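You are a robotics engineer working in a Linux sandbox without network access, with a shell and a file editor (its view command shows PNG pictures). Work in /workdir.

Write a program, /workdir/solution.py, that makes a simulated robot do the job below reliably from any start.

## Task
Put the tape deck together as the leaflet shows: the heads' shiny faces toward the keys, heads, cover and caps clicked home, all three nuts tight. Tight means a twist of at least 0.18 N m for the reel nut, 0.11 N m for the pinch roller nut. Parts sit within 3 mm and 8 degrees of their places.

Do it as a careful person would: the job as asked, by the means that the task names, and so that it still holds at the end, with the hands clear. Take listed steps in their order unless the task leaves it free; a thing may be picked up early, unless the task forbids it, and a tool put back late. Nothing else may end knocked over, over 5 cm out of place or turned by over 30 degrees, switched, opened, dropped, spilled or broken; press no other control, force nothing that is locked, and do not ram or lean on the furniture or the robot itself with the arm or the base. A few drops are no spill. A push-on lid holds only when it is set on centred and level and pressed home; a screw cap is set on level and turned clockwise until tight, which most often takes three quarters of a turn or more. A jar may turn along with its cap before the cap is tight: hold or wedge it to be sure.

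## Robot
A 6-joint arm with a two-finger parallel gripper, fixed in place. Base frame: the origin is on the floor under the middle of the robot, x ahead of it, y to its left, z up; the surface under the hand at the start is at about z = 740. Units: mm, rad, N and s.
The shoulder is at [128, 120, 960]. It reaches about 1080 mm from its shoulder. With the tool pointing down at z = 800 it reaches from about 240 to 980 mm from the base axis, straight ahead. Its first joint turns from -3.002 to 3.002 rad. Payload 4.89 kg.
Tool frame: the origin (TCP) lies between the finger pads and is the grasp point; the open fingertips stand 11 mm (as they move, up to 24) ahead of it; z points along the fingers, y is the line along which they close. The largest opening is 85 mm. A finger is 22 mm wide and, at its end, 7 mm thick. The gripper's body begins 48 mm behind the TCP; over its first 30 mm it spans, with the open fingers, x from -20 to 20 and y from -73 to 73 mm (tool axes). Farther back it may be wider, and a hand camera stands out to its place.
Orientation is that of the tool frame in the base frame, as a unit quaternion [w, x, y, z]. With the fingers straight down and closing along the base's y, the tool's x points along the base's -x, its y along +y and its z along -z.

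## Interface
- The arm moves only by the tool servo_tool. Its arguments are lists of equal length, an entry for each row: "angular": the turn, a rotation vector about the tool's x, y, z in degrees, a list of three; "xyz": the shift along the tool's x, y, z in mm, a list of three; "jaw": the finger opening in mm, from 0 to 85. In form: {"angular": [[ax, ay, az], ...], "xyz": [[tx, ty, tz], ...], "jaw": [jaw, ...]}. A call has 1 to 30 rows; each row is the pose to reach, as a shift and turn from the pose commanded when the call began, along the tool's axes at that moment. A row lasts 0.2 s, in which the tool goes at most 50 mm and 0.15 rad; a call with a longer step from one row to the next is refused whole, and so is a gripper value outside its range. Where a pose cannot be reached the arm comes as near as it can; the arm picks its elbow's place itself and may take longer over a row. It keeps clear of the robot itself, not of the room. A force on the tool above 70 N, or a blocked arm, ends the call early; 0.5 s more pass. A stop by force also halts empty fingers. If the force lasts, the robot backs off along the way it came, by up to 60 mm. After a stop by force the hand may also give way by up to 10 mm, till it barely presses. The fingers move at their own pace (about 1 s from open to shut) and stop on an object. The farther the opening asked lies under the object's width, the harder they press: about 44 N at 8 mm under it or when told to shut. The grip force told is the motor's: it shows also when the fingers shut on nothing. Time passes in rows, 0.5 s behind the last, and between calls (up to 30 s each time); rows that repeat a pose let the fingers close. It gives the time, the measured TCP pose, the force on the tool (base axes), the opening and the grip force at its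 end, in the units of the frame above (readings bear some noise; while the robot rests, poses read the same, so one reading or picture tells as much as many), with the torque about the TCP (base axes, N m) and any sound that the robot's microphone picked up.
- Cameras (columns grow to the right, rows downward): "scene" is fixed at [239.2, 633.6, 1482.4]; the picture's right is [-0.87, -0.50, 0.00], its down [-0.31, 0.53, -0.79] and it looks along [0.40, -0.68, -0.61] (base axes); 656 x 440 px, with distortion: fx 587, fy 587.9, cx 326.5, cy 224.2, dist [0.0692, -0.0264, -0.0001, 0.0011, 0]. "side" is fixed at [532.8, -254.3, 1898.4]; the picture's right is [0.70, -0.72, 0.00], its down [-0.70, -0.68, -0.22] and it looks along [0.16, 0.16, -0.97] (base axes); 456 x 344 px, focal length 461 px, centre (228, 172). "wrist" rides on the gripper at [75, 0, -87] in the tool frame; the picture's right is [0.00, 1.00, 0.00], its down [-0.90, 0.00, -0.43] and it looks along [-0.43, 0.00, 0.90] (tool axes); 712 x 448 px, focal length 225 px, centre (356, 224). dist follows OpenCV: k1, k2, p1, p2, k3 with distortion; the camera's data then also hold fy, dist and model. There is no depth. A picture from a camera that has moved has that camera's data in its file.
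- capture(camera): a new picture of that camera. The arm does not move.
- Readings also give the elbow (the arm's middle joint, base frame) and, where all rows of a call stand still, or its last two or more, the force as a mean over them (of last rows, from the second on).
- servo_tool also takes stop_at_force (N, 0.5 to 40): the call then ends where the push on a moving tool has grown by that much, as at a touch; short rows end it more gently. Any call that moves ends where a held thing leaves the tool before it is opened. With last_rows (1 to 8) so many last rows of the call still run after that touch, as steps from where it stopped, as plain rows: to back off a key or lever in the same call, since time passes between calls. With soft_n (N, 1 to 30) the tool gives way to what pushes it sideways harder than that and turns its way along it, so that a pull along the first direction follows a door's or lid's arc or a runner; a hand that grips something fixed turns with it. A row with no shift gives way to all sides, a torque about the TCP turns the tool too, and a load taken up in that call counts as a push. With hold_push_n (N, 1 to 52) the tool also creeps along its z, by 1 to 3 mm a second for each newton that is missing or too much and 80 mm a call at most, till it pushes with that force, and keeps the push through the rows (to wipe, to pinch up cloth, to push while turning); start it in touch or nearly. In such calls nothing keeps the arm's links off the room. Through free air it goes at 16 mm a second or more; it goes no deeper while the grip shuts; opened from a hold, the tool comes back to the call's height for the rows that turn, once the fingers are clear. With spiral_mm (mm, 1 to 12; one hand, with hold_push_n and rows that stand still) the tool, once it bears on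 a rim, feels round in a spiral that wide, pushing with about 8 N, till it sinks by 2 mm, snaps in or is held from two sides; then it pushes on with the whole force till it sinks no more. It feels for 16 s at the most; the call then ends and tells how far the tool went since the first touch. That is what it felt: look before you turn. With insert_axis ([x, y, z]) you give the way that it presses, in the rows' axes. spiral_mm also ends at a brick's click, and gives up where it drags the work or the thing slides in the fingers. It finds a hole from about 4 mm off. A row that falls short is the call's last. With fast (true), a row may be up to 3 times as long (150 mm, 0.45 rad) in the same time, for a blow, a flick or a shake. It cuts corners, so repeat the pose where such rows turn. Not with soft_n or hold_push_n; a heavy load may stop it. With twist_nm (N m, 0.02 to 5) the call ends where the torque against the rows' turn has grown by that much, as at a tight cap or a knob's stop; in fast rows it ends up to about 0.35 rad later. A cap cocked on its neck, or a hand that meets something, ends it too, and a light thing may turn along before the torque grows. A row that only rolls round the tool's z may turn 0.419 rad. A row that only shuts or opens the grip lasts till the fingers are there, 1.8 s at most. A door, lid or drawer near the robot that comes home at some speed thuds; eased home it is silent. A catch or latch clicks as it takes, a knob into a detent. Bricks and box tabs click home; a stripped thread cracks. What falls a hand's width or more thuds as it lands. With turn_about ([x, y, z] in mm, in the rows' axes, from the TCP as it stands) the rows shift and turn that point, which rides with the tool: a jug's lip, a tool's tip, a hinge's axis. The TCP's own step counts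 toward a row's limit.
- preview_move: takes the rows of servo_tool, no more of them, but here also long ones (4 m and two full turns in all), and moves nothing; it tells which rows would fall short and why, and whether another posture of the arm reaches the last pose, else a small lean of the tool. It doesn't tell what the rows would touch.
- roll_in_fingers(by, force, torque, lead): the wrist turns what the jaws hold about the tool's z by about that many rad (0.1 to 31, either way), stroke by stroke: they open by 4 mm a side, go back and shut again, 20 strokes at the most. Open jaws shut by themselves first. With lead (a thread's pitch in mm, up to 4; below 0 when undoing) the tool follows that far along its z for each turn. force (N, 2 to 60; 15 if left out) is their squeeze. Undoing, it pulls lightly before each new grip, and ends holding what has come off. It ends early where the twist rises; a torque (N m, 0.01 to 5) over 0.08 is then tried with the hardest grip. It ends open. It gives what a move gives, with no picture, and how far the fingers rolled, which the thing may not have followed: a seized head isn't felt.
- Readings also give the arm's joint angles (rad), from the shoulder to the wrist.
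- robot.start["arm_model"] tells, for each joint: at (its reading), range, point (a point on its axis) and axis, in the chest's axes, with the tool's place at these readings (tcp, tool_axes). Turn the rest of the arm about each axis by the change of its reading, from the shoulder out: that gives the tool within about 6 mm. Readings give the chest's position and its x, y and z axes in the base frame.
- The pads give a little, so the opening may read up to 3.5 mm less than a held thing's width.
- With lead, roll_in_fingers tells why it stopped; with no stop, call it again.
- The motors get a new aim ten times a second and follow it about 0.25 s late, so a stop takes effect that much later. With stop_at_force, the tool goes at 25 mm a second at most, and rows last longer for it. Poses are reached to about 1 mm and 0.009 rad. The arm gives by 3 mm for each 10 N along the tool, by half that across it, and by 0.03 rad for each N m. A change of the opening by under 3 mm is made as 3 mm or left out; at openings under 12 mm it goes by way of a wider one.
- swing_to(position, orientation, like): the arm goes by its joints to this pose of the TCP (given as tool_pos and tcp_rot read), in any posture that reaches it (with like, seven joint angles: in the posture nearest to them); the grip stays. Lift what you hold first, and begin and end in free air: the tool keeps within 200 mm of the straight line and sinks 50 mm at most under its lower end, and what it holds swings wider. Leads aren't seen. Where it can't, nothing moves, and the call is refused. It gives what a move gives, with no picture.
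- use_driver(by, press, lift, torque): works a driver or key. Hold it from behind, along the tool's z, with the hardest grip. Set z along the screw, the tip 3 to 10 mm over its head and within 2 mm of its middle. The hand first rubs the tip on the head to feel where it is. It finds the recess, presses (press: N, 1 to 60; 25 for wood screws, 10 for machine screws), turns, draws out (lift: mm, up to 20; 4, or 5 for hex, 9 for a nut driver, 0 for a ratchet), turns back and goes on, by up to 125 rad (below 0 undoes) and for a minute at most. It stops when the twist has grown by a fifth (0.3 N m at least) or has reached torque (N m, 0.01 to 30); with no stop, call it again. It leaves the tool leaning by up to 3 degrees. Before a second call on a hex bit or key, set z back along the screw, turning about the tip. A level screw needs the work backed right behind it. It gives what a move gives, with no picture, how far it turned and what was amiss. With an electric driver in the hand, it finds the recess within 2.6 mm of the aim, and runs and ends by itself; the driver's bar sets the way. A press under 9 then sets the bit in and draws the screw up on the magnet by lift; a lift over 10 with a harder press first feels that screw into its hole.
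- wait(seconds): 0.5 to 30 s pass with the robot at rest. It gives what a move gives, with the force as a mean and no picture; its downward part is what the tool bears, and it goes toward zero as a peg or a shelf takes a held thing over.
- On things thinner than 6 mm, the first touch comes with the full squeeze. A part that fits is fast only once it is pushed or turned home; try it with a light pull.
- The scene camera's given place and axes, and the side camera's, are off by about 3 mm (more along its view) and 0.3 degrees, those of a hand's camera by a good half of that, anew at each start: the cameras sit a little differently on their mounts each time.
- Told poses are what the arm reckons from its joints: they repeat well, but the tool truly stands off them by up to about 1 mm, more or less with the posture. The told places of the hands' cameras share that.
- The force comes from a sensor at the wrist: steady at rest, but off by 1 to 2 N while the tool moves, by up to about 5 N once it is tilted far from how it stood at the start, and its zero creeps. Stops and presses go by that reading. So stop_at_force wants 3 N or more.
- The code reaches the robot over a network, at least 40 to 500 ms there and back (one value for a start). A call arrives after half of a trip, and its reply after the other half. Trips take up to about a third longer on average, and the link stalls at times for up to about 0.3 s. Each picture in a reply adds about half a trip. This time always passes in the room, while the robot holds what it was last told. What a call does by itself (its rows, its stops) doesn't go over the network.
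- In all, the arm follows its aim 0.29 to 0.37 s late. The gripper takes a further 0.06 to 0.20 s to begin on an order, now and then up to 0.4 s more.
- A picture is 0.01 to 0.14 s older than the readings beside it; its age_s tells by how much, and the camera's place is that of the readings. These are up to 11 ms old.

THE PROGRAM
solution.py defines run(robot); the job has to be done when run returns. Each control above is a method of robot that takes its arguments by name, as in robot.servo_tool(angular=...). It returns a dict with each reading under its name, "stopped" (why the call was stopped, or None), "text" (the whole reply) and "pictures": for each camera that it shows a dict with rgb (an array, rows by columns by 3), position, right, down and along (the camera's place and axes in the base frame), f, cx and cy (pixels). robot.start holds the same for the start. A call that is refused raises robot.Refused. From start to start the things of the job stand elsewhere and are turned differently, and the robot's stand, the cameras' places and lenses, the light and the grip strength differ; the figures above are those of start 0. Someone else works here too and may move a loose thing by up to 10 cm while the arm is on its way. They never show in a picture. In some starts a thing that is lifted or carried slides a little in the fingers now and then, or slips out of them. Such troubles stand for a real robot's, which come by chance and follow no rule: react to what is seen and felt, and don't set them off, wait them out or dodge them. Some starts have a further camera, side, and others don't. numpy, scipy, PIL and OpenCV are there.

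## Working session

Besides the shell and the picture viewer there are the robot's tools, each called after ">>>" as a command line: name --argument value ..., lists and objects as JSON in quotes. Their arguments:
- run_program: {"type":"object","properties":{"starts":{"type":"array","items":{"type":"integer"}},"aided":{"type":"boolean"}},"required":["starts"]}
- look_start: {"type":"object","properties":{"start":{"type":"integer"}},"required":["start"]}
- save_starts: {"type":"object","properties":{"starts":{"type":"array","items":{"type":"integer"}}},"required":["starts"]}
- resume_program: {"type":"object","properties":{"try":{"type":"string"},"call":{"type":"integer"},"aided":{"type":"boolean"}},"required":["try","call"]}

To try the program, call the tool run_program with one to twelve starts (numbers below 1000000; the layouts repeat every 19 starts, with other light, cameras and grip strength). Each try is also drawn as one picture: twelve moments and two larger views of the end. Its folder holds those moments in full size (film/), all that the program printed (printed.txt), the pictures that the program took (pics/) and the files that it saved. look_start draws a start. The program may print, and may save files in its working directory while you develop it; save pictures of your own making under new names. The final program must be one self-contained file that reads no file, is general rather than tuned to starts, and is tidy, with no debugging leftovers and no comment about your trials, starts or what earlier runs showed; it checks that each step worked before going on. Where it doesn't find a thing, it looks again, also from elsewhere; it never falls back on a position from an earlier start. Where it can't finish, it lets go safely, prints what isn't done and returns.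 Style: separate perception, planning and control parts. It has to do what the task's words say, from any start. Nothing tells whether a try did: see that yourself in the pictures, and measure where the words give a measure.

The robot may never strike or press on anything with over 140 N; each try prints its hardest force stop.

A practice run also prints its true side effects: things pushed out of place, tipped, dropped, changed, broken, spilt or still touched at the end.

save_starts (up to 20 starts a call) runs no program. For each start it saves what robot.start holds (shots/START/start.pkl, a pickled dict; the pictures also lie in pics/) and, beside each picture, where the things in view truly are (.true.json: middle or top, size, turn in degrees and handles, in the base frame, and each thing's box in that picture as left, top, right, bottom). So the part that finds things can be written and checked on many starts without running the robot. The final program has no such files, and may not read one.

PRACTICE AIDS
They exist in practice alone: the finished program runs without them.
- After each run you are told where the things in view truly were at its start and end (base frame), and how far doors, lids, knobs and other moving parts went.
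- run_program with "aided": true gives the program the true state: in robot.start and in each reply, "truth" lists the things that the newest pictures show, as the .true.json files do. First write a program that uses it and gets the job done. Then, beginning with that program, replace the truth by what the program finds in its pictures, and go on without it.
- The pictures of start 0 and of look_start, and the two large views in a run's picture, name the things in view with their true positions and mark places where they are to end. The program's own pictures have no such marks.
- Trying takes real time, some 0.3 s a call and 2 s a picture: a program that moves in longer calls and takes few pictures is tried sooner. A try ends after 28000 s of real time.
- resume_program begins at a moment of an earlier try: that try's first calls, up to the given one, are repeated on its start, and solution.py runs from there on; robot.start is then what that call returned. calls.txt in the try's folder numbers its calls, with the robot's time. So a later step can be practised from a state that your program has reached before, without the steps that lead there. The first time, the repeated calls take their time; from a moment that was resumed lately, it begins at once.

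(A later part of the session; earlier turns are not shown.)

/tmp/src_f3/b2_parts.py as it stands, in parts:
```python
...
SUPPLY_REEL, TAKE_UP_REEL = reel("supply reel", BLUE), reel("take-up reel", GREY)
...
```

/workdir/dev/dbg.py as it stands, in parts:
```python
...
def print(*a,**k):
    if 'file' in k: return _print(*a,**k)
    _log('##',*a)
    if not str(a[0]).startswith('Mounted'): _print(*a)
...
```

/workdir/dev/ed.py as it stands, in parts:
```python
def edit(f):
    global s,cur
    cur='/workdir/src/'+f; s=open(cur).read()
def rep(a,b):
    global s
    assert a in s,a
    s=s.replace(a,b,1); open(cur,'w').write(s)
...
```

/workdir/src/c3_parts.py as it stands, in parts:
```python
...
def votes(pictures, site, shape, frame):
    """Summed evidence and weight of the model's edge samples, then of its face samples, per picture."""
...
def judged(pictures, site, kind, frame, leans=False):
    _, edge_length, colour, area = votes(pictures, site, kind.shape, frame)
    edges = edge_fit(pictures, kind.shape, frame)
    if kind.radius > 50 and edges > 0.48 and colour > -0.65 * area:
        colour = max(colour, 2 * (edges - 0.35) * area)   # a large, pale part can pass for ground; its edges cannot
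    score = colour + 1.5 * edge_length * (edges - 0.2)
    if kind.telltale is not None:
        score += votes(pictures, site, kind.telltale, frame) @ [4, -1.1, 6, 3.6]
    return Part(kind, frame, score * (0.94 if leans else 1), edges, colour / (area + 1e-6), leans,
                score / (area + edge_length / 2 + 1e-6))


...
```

```bash
cd /workdir; cat src/b2_parts.py | sed -n 60,190p; cat src/c4_bench.py
```

```text
                shape.circle(radius, side * (height / 2 + 0.1), normal=side * Z)
        return shape

    rests = [Z, X] if diameter < 3 * height else [Z]
    return Kind(name, colour, draw, [Pinch(diameter, height)], rests, [Z], count=count)


def nut(name, colour, diameter, height, bore, count=1):
    """A knurled nut with a narrow boss underneath."""
    top, shoulder, boss = height / 2 - 0.3, 3.5 - height / 2, 0.32 * diameter
    solids = [cylinder(diameter / 2 - 0.15, (shoulder, top), colour=colour),
              cylinder(boss, (-height / 2, shoulder), colour=colour)]

    def draw(step):
        return Shape(solids, step).circle(bore, top).circle(bore, -height / 2, normal=-Z)

    rims = Shape([], 1.5, hidden=solids).circle(boss, -height / 2, normal=-Z).circle(boss + 0.05, shoulder, normal=-Z)
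    return Kind(name, colour, draw, [Pinch(diameter, height - 3.5, middle=(0, 0, 1.75))], [Z, X, -Z], [Z, X],
                count=count, twins=(turn(X, 180),), underside=rims)


def draw_cap(step):
    shape = Shape([cylinder(8.8, (-6, 4), colour=BLACK)], step, hidden=[cylinder(7, (4, 6), colour=BLACK)])
    return shape.circle(7, 6).circle(3.2, -6, normal=-Z)


def head(name, colour):
    pins = [cylinder(1.5, (-17, -9), x, colour=BRASS) for x in (-4.5, 4.5)]

    def draw(step):
        face = cylinder((7.9, 6), (-8.9, 8.9), 0, -3, colour=SHINY)
        shape = Shape([box((-8, 8), (-3, 9), (-9, 9), colour), face, *pins], step)
        for side in (-1, 1):
            shape.line((side * 8, -3, -9), (side * 8, -3, 9), side * X)
            shape.line((-8, -3, side * 9), (8, -3, side * 9), side * Z)
            shape.line((side * 2.8, -9, -4.1), (side * 2.8, -9, 4.1), -Y)
            shape.line((-2.8, -9, side * 4.1), (2.8, -9, side * 4.1), -Y)
        return shape

    twins = tuple(pose(rotation=matrix) for matrix in Rotation.create_group("O").as_matrix())
    pinches = [Pinch(18, 18), Pinch(16, 18, X, Z, (0, 3, 0)), Pinch(26, 12, Z, X, (0, 0, -4), 2.0)]
    return Kind(name, colour, draw, pinches, [X, -X, Y, -Y, -Z, Z], [X, -X, -Y, -Z], period=360, twins=twins,
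                telltale=Shape(pins, 1.5, hidden=[box((-8, 8), (-8, 9), (-9, 9))]))


def draw_cover(step):
    solids = [box((-47, 47), (-16, 16), (0.5, 12.5), BLACK)]
    for side in (-1, 1):
        solids += [box((side * 47, side * 59), (-16, 16), (-12.5, 12.5), BLACK),
                   cylinder(2.5, (-20.5, -12.5), side * 53, colour=BLACK)]
    stripe = box((-50.5, 50.5), (-4, 4), (12.5, 12.7), SHINY)
    return Shape(solids, step, hidden=[stripe]).rectangle((-50.5, 50.5), (-4, 4), 12.7)


def reel(name, colour):
    def draw(step):
        rim = [box((54, 63), (-10.5, 10.5), (-6, 6), colour).at(turn(Z, angle)) for angle in range(0, 360, 20)]
        shape = Shape([], step, hidden=[cylinder(26.8, (-6, 6), colour=colour),
                                        box((-16, 16), (-54, 54), (-5.9, 5.9), colour), *rim])
        for side in (-1, 1):
            z = side * 6.1
            shape.circle(63.3, z, normal=side * Z).circle(4.3, z, normal=side * Z)
            for middle in (0, 180):
                shape.circle(54, z, normal=side * Z, arc=(middle - 72, middle + 72))
                shape.circle(27, z, normal=side * Z, arc=(middle - 53, middle + 53))
            for x in (-16, 16):
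                shape.line((x, 22, z), (x, 51, z), side * Z).line((x, -22, z), (x, -51, z), side * Z)
        return shape

    pinches = [Pinch(54, 12, across=turn(Z, angle)[:3, 0]) for angle in (0, -18, 18)]
    return Kind(name, colour, draw, pinches, [Z], [Z], period=180)


ERASE_HEAD, RECORD_HEAD = head("erase head", GREY), head("record head", RED)
PLAYBACK_HEAD = head("playback head", BLUE)
COVER = Kind("head cover", BLACK, draw_cover,
             [Pinch(32, 12, Y, Z, (x, 0, 6.5), abs(x) / 66) for x in (0, -22, 22, -44, 44)]
             + [Pinch(12, 14, Z, Y, (x, y, 6.5), 0.4) for x in (-24, 24) for y in (-9, 9)],
             rests=[Z, turn(X, -29)[:3, 2], X, Y, -Z], stands=[X, Y, -Z], period=180,
             twins=tuple(turn(X, angle) for angle in (90, 180, 270)), holder=shift(290, -100, 22.8))
SLEEVE = roller("capstan sleeve", BRASS, 14, 20, 3.1)
PINCH_ROLLER = roller("pinch roller", RED, 28, 13, 3.5, hub=6.5)
PINCH_NUT = nut("pinch roller nut", SHINY, 21, 13.5, 3.15)
GUIDE_ROLLER = roller("guide roller", SHINY, 24, 14, 3.6, count=2)
CAP = Kind("roller cap", BLACK, draw_cap, [Pinch(18, 10, middle=(0, 0, -1))], [Z, X, -Z], [Z, X],
           count=2, twins=(turn(X, 180),),
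           telltale=Shape([], 1.5, hidden=[cylinder(8.8, (-6, 4))]).circle(3.2, -6, normal=-Z))
PLATTER = roller("reel platter", BLACK, 54, 10, 4.4, count=2)
SUPPLY_REEL, TAKE_UP_REEL = reel("supply reel", BLUE), reel("take-up reel", GREY)
REEL_NUT = nut("reel nut", BLACK, 28, 17, 4.2, count=2)
KINDS = [ERASE_HEAD, RECORD_HEAD, PLAYBACK_HEAD, COVER, SLEEVE, PINCH_ROLLER, PINCH_NUT, GUIDE_ROLLER,
         CAP, PLATTER, SUPPLY_REEL, TAKE_UP_REEL, REEL_NUT]


@dataclass(eq=False)
class Seat:
    """Where a part belongs, in the deck's frame, and how it is made fast."""
    kind: Kind
    frame: np.ndarray
    travel: float        # how far it slides on its post or into its holes
    clicks: bool = False
    twist: float = 0.0   # N m, for a nut

    @property
    def name(self):
        side = "" if self.kind.count == 1 else "left " if self.frame[0, 3] < 0 else "right "
        return side + self.kind.name


def on_post(kind, post, rise=0.0, **fastening):
    """The seat of a part that lies `rise` above the collar of a post."""
    bottom = COLLAR_TOP + rise
    return Seat(kind, shift(post.x, post.y, bottom - kind.rough.corners[:, 2].min()), post.top - bottom, **fastening)


# The leaflet's steps. The nuts get a good deal more than the least twist asked for.
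STEPS = [
    [Seat(kind, shift(x, HEAD_ROW, 78), 8, clicks=True)
     for kind, x in ((ERASE_HEAD, -48), (RECORD_HEAD, -20), (PLAYBACK_HEAD, 8))],
    [Seat(COVER, shift(-20, HEAD_ROW, 81.5), 8, clicks=True)],
    [on_post(SLEEVE, CAPSTAN), on_post(PINCH_ROLLER, PINCH_POST)],
    [on_post(PINCH_NUT, PINCH_POST, 13, twist=0.16)],
    [on_post(GUIDE_ROLLER, post) for post in GUIDE_POSTS],
    [on_post(CAP, post, 14, clicks=True) for post in GUIDE_POSTS],
    [on_post(PLATTER, post) for post in SPINDLES],
    [on_post(kind, post, 10) for kind, post in zip((SUPPLY_REEL, TAKE_UP_REEL), SPINDLES)],
    [on_post(REEL_NUT, post, 22, twist=0.26) for post in SPINDLES],
]


SMALL_SPOT = 80.0   # the radius up to which a spot may be no more than parts and their shadows


class Bench:
    """What is known to lie where."""

    def __init__(self, site):
        self.site = site
        self.loose = []     # parts that are still to be mounted
        self.mounted = {}   # for each seat, the part on it
        self.clutter = []   # spots that hold something else, or have not been looked at closely
        self.failed_grips = []   # tool poses at which taking a part went wrong
        self.empty_places = []   # where the fingers shut on nothing

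    def parts(self, *without):
        return [part for part in (*self.loose, *self.mounted.values()) if part not in without]

    def space(self, *without):
        solids = [solid for thing in self.parts(*without) + self.clutter for solid in thing.solids]
        return Space([ROBOT_BODY, *self.site.solids, *solids], TABLE_HEIGHT)

    def of_kind(self, kind):
        return [part for part in self.loose if part.kind is kind]

    def wanted(self, kind):
        """How many parts of a kind are still to be mounted."""
        return kind.count - sum(seat.kind is kind for seat in self.mounted)

    def missing(self):
        return [kind for kind in KINDS if len(self.of_kind(kind)) < self.wanted(kind)]

    def add(self, part):
        """Take in a sighting, unless better ones already fill its place or make up the number."""
        rivals = [other for other in self.loose if overlap(part, other) or overlap(other, part)]
        is_mirage = sum(np.linalg.norm(place - part.position) < 8 for place in self.empty_places) > 2
        if is_mirage or any(rival.score > part.score for rival in rivals):
            return
        self.loose = [other for other in self.loose if other not in rivals] + [part]
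        for surplus in sorted(self.of_kind(part.kind), key=lambda other: -other.score)[self.wanted(part.kind):]:
            self.loose.remove(surplus)

    def sift_clutter(self, trust_small_spots):
        """Drop the small spots that a known part accounts for, or all of them: most are only shadows."""
        def is_explained(spot):
            return any(spot.radius < part.kind.radius + 20 and covered(spot.cells, part, 8).mean() > 0.3
                       for part in self.parts())

        self.clutter = [spot for spot in self.clutter
                        if spot.radius > SMALL_SPOT or (trust_small_spots and not is_explained(spot))]

    def forget(self, part):
        self.loose = [other for other in self.loose if other is not part]
```

```bash
cd /workdir; cat src/e2_scout.py src/f_job.py; cat dev/ed.py
```

```text
SEARCH_RADIUS = 170.0
LARGEST_SPOT = 110.0   # the radius from which a spot is something other than parts


class Scout:
    """Moves the hand camera about and keeps the bench up to date."""

    def __init__(self, arm):
        self.arm = arm
        self.bench = Bench(Site(spot_deck([Picture(arm.robot.start["pictures"]["scene"])])))

    @property
    def site(self):
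        return self.bench.site

    def look(self, at=None):
        """A picture in which all known parts but `at` count as being in the way."""
        picture = self.arm.look()
        picture.blockers += [self.site.case] + [solid for part in self.bench.parts(at) for solid in part.solids]
        return picture

    def shoot(self, views, at=None):
        pictures = []
        for view in views:
            if self.arm.travel(self.bench.space(), view, WIDEST):
                pictures.append(self.look(at))
        return pictures

    def close_ups(self, middle, radius, at=None):
        return self.shoot(close_views(self.bench.space(), self.site, middle, radius, self.arm.tool), at)

    def set_up(self):
        """Find the deck, learn how the hand camera sits, and find the parts."""
        pictures = self.find_deck()
        overview = self.shoot(table_views(self.bench.space(), self.site.deck))
        self.calibrate(pictures + overview)
        self.examine(find_spots(overview, self.site))

    def find_deck(self):
        for _ in range(3):
            pictures = self.shoot(deck_views(self.bench.space(), self.site.deck))
            if len(pictures) > 2 and self.calibrate(pictures) > 0.5:
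                return pictures
            self.bench.site = Site(spot_deck(pictures + self.arm.room_pictures()))
        raise Trouble("the deck was not found")

    def calibrate(self, pictures):
        """Set the site and the camera's mount from the pictures; tells how well the deck fits them."""
        deck, self.arm.mount = calibrate(pictures, self.site.deck)
        fit = edge_fit(pictures, DECK, deck)
        self.bench.site = Site(deck, white_of(pictures[:4], deck))
        for picture in pictures:
            picture.blockers[-1] = self.site.case
            picture.tidy()
        return fit

    def examine(self, spots, sought=None):
        """Look closely at the spots, the nearest first. Those that hold no part stay as clutter.

        If one kind is sought, it is tried in all kinds of poses, and finding it ends the work.
        """
        bench, known = self.bench, len(self.bench.of_kind(sought))
        bench.clutter = [old for old in bench.clutter if not any(old.meets(spot) for spot in spots)] + spots
        waiting = [spot for spot in spots if spot.radius < LARGEST_SPOT]
        while waiting and not (sought and self.has_found(sought, known)):
            spot = min(waiting, key=lambda spot: np.linalg.norm(spot.middle - self.arm.tool[:3, 3]))
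            waiting.remove(spot)
            if any(covered(spot.cells, part, 8).mean() > 0.8 for part in bench.parts()):
                bench.clutter.remove(spot)
                continue
            pictures = self.close_ups(spot.middle, spot.radius)
            if len(pictures) < 2:
                continue
            parts = recognise(pictures, self.site, spot, [kind for kind in KINDS for _ in range(bench.wanted(kind))])
            for part in parts:
                bench.add(part)
            is_explained = bool(parts) or (sought and self.try_hard(pictures, sought, spot.middle))
            if is_explained or not find_spots(pictures, self.site, spot.middle, spot.radius + 4):
                bench.clutter.remove(spot)
        bench.sift_clutter(trust_small_spots=bool(bench.missing()))

    def has_found(self, kind, known):
        return len(self.bench.of_kind(kind)) > known or kind not in self.bench.missing()

    def try_hard(self, pictures, kind, middle):
        """Try a kind of part at a place however it may be tilted; tells whether it is plainly there."""
        part = right_way_round(pictures, self.site, locate(pictures, self.site, kind, middle, is_thorough=True))
        is_there = part.is_plain and not any(overlap(part, other) for other in self.bench.mounted.values())
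        if is_there:
            self.bench.add(part)
        return is_there

    def search_round(self, kind, place):
        """Look for a part round a place: for spots on plain ground, then for its shape on any ground."""
        known, middle = len(self.bench.of_kind(kind)), self.site.grounded(place[None])[0]
        overview = self.shoot(views_round(self.bench.space(), middle))
        self.examine(find_spots(overview, self.site, middle, SEARCH_RADIUS), kind)
        if not self.has_found(kind, known):
            for likely in likely_places(overview, self.site, kind, middle, SEARCH_RADIUS):
                pictures = self.close_ups(likely, kind.radius)
                if len(pictures) > 1 and self.try_hard(pictures, kind, likely) and self.has_found(kind, known):
                    break

    def search_table(self, kind, height, yaw):
        overview = self.shoot(table_views(self.bench.space(), self.site.deck, height, yaw))
        self.examine(find_spots(overview, self.site), kind)

    def search(self, kind, near=None):
        """Look for a part: round `near`, all over the table, on the deck, and on the table from another side."""
        known = len(self.bench.of_kind(kind))
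        for sweep, *where in ((self.search_round, near), (self.search_table, 290, 0),
                              (self.search_round, self.site.deck[:3, 3]), (self.search_table, 220, 50)):
            if where[0] is not None:
                sweep(kind, *where)
                if self.has_found(kind, known):
                    return
        raise Trouble(f"the {kind.name} was not found")

    def look_again(self, part):
        """Find out anew how a part lies that was set down or disturbed."""
        pictures = self.close_ups(part.position, part.kind.radius, part)
        self.bench.forget(part)
        seen = locate(pictures, self.site, part.kind, part.position) if len(pictures) > 1 else None
        if seen is not None and seen.is_sure:
            self.bench.add(right_way_round(pictures, self.site, seen, part.frame))
        else:
            self.search(part.kind, part.position)

    def is_still_there(self, part):
        picture = self.look(part)
        seen = refitted([picture], self.site, part.kind, part.frame)
        aside = cross(seen.position - part.position, unit(part.position - picture.eye))
        return (seen.is_sure or seen.edges > 0.34) and np.linalg.norm(aside) < 3

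    def held(self, part, hold):
        """The tool's pose in the frame of the part that it carries, after a look at the fingers."""
        tool, picture = self.arm.tool, self.look(part)
        seen = in_fingers(picture, self.site, part.kind, tool, tool @ inverse(hold))
        picture.blockers += seen.solids
        error = moved(deck_in_view(picture, self.site) @ inverse(self.site.deck), seen.position) - seen.position
        expected = tool @ inverse(hold)
        has_swung = angle_between(seen.frame[:3, 2], expected[:3, 2]) > 5
        frame = placed(seen.frame if has_swung else expected, seen.position - error)
        return inverse(frame) @ tool if seen.edges > 0.3 else hold

    def seated(self, seat, is_doubtful=False):
        """The part that sits on the seat, or None; if it isn't plainly home, it is viewed from more sides."""
        frame, part = self.site.deck @ seat.frame, self.bench.mounted.get(seat)
        seen = on_seat([self.look(part)], self.site, seat)
        if is_doubtful or not (seen.is_sure and abs(seen.position[2] - frame[2, 3]) < 1.5):
            pictures = self.close_ups(frame[:3, 3], seat.kind.radius, part)
            seen = on_seat(pictures, self.site, seat) if pictures else seen
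            if is_doubtful and seen.is_sure and seat.kind.telltale is not None:
                twins = [judged(pictures, self.site, seat.kind, seen.frame @ turn(axis, 180)) for axis in (X, Y)]
                seen.frame = best_of([seen] + twins).frame
        return seen if seen.is_sure else None


# =====================================================================================
# The job
# =====================================================================================

MOST_MOVES = 14   # for one part, regrips and fresh attempts included


class Job:
    def __init__(self, robot):
        self.arm = Arm(robot)
        self.scout = Scout(self.arm)
        self.bench = self.scout.bench
        self.fitter = Fitter(self.arm, self.scout)
        self.done = []

    def assemble(self):
        self.scout.set_up()
        for step in STEPS:
            moves = dict.fromkeys(step, 0)
            while seats := [seat for seat in step if seat not in self.done]:
                seat = most_urgent(self.bench, seats)
                moves[seat] += 1
                if moves[seat] > MOST_MOVES:
                    raise Trouble(f"the {seat.name} could not be mounted")
                self.advance(seat)

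    def advance(self, seat):
        """Make one move toward filling a seat."""
        part, move = self.next_move(seat)
        try:
            if isinstance(move, Drag):
                return self.fitter.drag(part, move)
            self.fitter.take(part, move)
            if move.end.seat is None:
                self.fitter.set_down(move.end.frame)
            elif self.is_home(seat, self.mount(seat, move.end.frame)):
                self.done.append(seat)
                self.bench.site.build_on(self.bench.mounted[seat].solids)
                print(f"Mounted: {seat.name}")
        except Mishap as mishap:
            self.recover(part, mishap)

    def mount(self, seat, frame):
        """Fit the held part; tells whether it is fast. One that slips out over its seat may have landed on it."""
        try:
            return self.fitter.fit(seat, frame)
        except Mishap as mishap:
            if mishap.near is None or np.linalg.norm((mishap.near - frame[:3, 3])[:2]) > 20:
                raise
            seen = self.scout.seated(seat, is_doubtful=True)
            if seen is None or seen.edges < 0.42:
                raise
        self.bench.mounted[seat] = Part(seat.kind, frame)
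        return not (seat.clicks or seat.twist)

    def next_move(self, seat):
        """A part for the seat and its next move; if none can be taken, a move that makes room."""
        bench, target = self.bench, moved(self.bench.site.deck, seat.frame[:3, 3])
        if not bench.of_kind(seat.kind):
            self.scout.search(seat.kind)
        parts = sorted(bench.of_kind(seat.kind), key=lambda part: np.linalg.norm(part.position - target))
        for part in parts:
            if move := plan_move(bench, part, seat):
                return part, move
        for part in parts:
            if clearing := plan_clearing(bench, part):
                return clearing
            if drag := plan_drag(bench, part):
                return part, drag
        if any(spot.radius <= SMALL_SPOT for spot in bench.clutter):
            bench.sift_clutter(trust_small_spots=False)
            return self.next_move(seat)
        raise Trouble(f"the {seat.kind.name} cannot be taken where it lies")

    def is_home(self, seat, is_fast):
        """Check a part that was just fitted, and press or turn it again while it is not fast or not down."""
        frame = self.bench.site.deck @ seat.frame
        for attempt in range(3):
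            seen = self.scout.seated(seat, is_doubtful=attempt > 0 and not is_fast)
            if seen is None:
                break
            rise, tilt = seen.position[2] - frame[2, 3], angle_between(seen.frame[:3, 2], Z)
            if rise < 2 and tilt < 6 and (is_fast or (seat.clicks and attempt == 2 and rise < 1.3)):
                return True
            if attempt == 2 or tilt > 30 or not (seat.clicks or seat.twist):
                break
            is_fast = self.fitter.press(seat) if seat.clicks else self.fitter.tighten(seat, max(rise, 0))
        if seat.twist and seen is not None and rise < seat.travel - 2.5:
            raise Trouble(f"the {seat.name} does not come tight")
        del self.bench.mounted[seat]
        if seen is None:
            raise Mishap(f"the {seat.name} is not on its seat", frame[:3, 3])
        print(f"The {seat.name} is not home yet")
        self.bench.loose.append(seen)
        return False

    def recover(self, part, mishap):
        """Empty the hand and find out where the part is now."""
        print(f"Again: {mishap}")
        near = mishap.near
        if self.fitter.part is not None:
            try:
                return self.fitter.put_aside()
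            except Mishap as next_mishap:
                print(f"Again: {next_mishap}")
                near = next_mishap.near if self.fitter.part is None else self.fitter.lay_down()
        if near is None:
            self.scout.look_again(part)
        else:
            self.scout.search(part.kind, near)

    def stand_clear(self):
        """Lay down whatever is still held, and lift the hand away."""
        if self.fitter.part is not None:
            self.fitter.lay_down()
        self.arm.follow([raised(self.arm.tool, max(0, TABLE_HEIGHT + 260 - self.arm.tool[2, 3]))])


def run(robot):
    job = Job(robot)
    try:
        job.assemble()
    except Exception as trouble:   # whatever it is, the hand has to let go and stand clear
        print(f"Stopped: {trouble}")
    job.stand_clear()
    left = [seat.name for step in STEPS for seat in step if seat not in job.done]
    print("Not done: " + ", ".join(left) if left else "The tape deck is together.")
def edit(f):
    global s,cur
    cur='/workdir/src/'+f; s=open(cur).read()
def rep(a,b):
    global s
    assert a in s,a
    s=s.replace(a,b,1); open(cur,'w').write(s)
def between(a,b,new):
    global s
    i=s.index(a); j=s.index(b,i) if b else len(s); s=s[:i]+new+s[j:]; open(cur,'w').write(s)
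```

```bash
cd /workdir; python3 - <<'E'
exec(open('dev/ed.py').read())
edit('c3_parts.py')
rep('''    if kind.radius > 50 and edges > 0.48 and colour > -0.65 * area:
        colour = max(colour, 2 * (edges - 0.35) * area)   # a large, pale part can pass for ground; its edges cannot
''','''    if kind.radius > 50 and edges > 0.48:   # by its colour a large part can pass for ground; by its edges it cannot
        rival = votes(pictures, site, SUPPLY_REEL.shape, frame)[2] if kind is TAKE_UP_REEL else -0.65 * area
        if colour > rival:
            colour = max(colour, 0.4 * area)
''')
E
cat build.sh; cat dev/t41.py | head -30; ls runs | tail -14
```

```text
cd /workdir; cat src/*.py "$@" > solution.py; python -m pyflakes solution.py 2>/dev/null; python -c "import ast;ast.parse(open('/workdir/solution.py').read())"; wc -l solution.py
exec(open('/workdir/dev/lib.py').read())
def final_run(d):
    d=glob.glob(f'/workdir/runs/{d}')[0]
    fs=sorted(glob.glob(d+'/pics/*wrist.png'))[1:]
    c='/tmp/cal_'+os.path.basename(d)+'.pkl'
    if not os.path.exists(c):
        ps=[Picture(load(f)) for f in fs[:16]]
        for p in ps:
            tool=p.told@inverse(CAM); p.blockers=[s.at(tool) for s in hand_shape(85).solids]
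        deck=spot_deck([Picture(load(d+'/pics/000_scene.png'))])
        deck,_=calibrate(ps[:4],deck); deck,mount=calibrate(ps,deck)
        pickle.dump((deck,mount,white_of(ps[:4],deck)),open(c,'wb'))
    deck,mount,white=pickle.load(open(c,'rb')); site=Site(deck,white)
    def pic(n,gap=85):
        p=Picture(load(f'{d}/pics/{n:03d}_wrist.png'),mount); p.tool=p.told@inverse(CAM)
        p.blockers=[s.at(p.tool) for s in hand_shape(gap).solids]+[site.case]; return p
    return site,pic
CAM=pose(HAND_CAMERA,np.array([[0,1,0],[-0.9031,0,-0.4294],[-0.4294,0,0.9031]]).T)
def nut2(diameter,height,bore,boss,bh,step=1.5):
    top,shoulder=height/2-0.3,bh-height/2
    solids=[cylinder(diameter/2-0.15,(shoulder,top),colour=BLACK),cylinder(boss,(-height/2,shoulder),colour=BLACK)]
    return Shape(solids,step).circle(bore,top).circle(bore,-height/2,normal=-Z)
if __name__=='__main__':
    site,pic=final_run('025_start1001')
    rows=[]
    for ns in ((751,753,755),(732,734,736),(821,823,825)):
        ps=[pic(n) for n in ns]
        if ns[0]==821: T=site.deck@SEAT['right reel nut'].frame
        else:
            sp=find_spots(ps,site); print([(s.middle,s.radius) for s in sp])
025_start1005
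026_start1001
027_start1006
027_start1007
027_start1008
027_start1009
027_start1010
027_start1011
027_start1012
027_start1013
027_start1014
027_start1015
027_start1016
027_start1017
```

```bash
cd /workdir; head -8 dev/lib.py; nproc; (python3 dev/t51.py 027_start1009 027_start1010 027_start1012 027_start1006 & python3 dev/t51.py 027_start1007 027_start1008 027_start1011 027_start1013 & python3 dev/t51.py 027_start1014 027_start1015 027_start1016 027_start1017 & wait)
```

```text
import pickle,time,json,glob,sys,os
for f in sorted(glob.glob('/workdir/src/[a-e]*.py')): exec(compile(open(f).read(),f,'exec'))
sys.path.insert(0,'/workdir/dev')
from off import load, save
np.set_printoptions(suppress=True,precision=2,linewidth=200)
def loadrun(d):
    d=glob.glob(f'/workdir/runs/{d}')[0]
    deck,mount,log=pickle.load(open(d+'/log.pkl','rb'))
2
1007 head cover[686, -360] e0.58 raw0.13 cl0.70 | take-up reel[914, -392] e0.65 raw0.50 cl0.73 other-0.97 | supply reel[914, 252] e0.70 raw0.79 cl0.98 other-0.94
1014 take-up reel[853, 439] e0.70 raw0.58 cl0.82 other-0.97 | head cover[604, 250] e0.68 raw0.61 cl0.87 | supply reel[397, 895] e0.70 raw0.71 cl0.92 other-0.92
1009 take-up reel[864, -243] e0.62 raw-0.38 cl0.63 other-0.99 | head cover[548, -145] e0.56 raw0.54 cl0.74 | supply reel[864, 401] e0.70 raw0.65 cl0.87 other-0.92
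1008 head cover[645, -421] e0.62 raw0.55 cl0.81 | supply reel[914, 302] e0.69 raw0.77 cl0.96 other-0.94 | take-up reel[914, -342] e0.64 raw0.40 cl0.65 other-0.99
1010 head cover[704, 194] e0.61 raw0.08 cl0.73 | take-up reel[888, 333] e0.71 raw0.57 cl0.82 other-0.97 | supply reel[432, 788] e0.82 raw0.42 cl0.79 other-0.46
1015 take-up reel[812, -294] e0.64 raw0.70 cl0.86 other-0.98 | head cover[485, -26] e0.54 raw0.66 cl0.80 | supply reel[813, 350] e0.78 raw0.79 cl1.04 other-0.95
1012 head cover[636, -309] e0.57 raw0.14 cl0.68 | supply reel[864, 303] e0.78 raw0.67 cl0.95 other-0.74 | take-up reel[864, -341] e0.74 raw0.62 cl0.89 other-0.98
1016 head cover[480, -145] e0.65 raw0.63 cl0.85 | take-up reel[812, -292] e0.70 raw0.69 cl0.90 other-0.94 | supply reel[812, 352] e0.82 raw0.82 cl1.08 other-0.97
1011 head cover[655, -326] e0.63 raw0.63 cl0.90 | take-up reel[913, -342] e0.69 raw0.28 cl0.70 other-0.99 | supply reel[913, 302] e0.71 raw0.77 cl0.97 other-0.93
1006 head cover[685, -259] e0.56 raw0.10 cl0.67 | take-up reel[913, -291] e0.68 raw0.63 cl0.84 other-0.98 | supply reel[913, 353] e0.72 raw0.69 cl0.92 other-0.82
1017 head cover[473, -57] e0.61 raw0.28 cl0.72 | supply reel[762, 303] e0.85 raw0.75 cl1.06 other-0.86 | take-up reel[762, -342] e0.63 raw0.66 cl0.82 other-0.96
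1013 take-up reel[913, -291] e0.70 raw0.51 cl0.77 other-0.98 | head cover[589, -55] e0.66 raw0.64 cl0.93 | supply reel[912, 352] e0.80 raw0.76 cl1.03 other-0.96
```

```bash
cd /workdir; sh build.sh; awk 'length>120' solution.py; python3 -c "import solution; print('ok')"; cp solution.py /tmp/final_v4.py; rm -rf /tmp/src_f4; cp -r src /tmp/src_f4; md5sum solution.py; grep -n -i -E "start ?[0-9]|trial|debug|imwrite|open\(|pickle" solution.py; df -h /workdir /tmp | cat; free -m; ps aux --sort=-rss | head -5
```

```text
2426 solution.py
ok
eace6d4a4199247411125f3d7173959e  solution.py
793:    trials = [deck @ turn(Z, yaw) for yaw in np.arange(-4, 4.1, 1.0)]
794:    support = edge_support(pictures, ROUGH_DECK, trials, offsets)
795:    trial, offset = np.unravel_index(support.argmax(), support.shape)
796:    deck, mount = pose(offsets[offset]) @ trials[trial], np.zeros(6)
1180:        trials = []
1184:                trials.append(locate(pictures, site, kind, middle))
1186:                trials.append(locate(pictures, site, kind, spot.middle))   # large things fool the ground's colour
1187:        best = best_of([part for part in trials if part.is_sure and part.clarity > 0.33
1677:def best_move(starts, ends, slack=0.3, most_trials=1500, limit=np.inf):
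1684:    for index in np.argsort(bounds)[:most_trials]:
1768:        onward = [(stage, best_move([stage], ends, slack=1.0, most_trials=60)) for stage in waiting]
Filesystem      Size  Used Avail Use% Mounted on
/dev/vda        252G  6.7G   75G   9% /
/dev/vda        252G  6.7G   75G   9% /
               total        used        free      shared  buff/cache   available
Mem:            3984         381        3059          13         798        3603
Swap:              0           0           0
USER       PID %CPU %MEM    VSZ   RSS TTY      STAT START   TIME COMMAND
root         1  0.4  0.3  66644 14524 ?        S<Ll Dec26   4:54 /process_api --firecracker-init --addr 0.0.0.0:2024 --max-ws-buffer-size 32768 --block-local-connections --log-vsock-port 5002 --control-vsock-port 5001 --listen-vsock-port 2024 --tcp-readiness-only --auth-required
agent    12288  0.0  0.1   7112  4212 ?        R    08:38   0:00 ps aux --sort=-rss
agent     9815  0.0  0.1   5392  4148 ?        S    06:43   0:00 sh -c for i in $(seq 1 500); do echo $(date +%T) $(free -m | sed -n 2p); sleep 20; done
```

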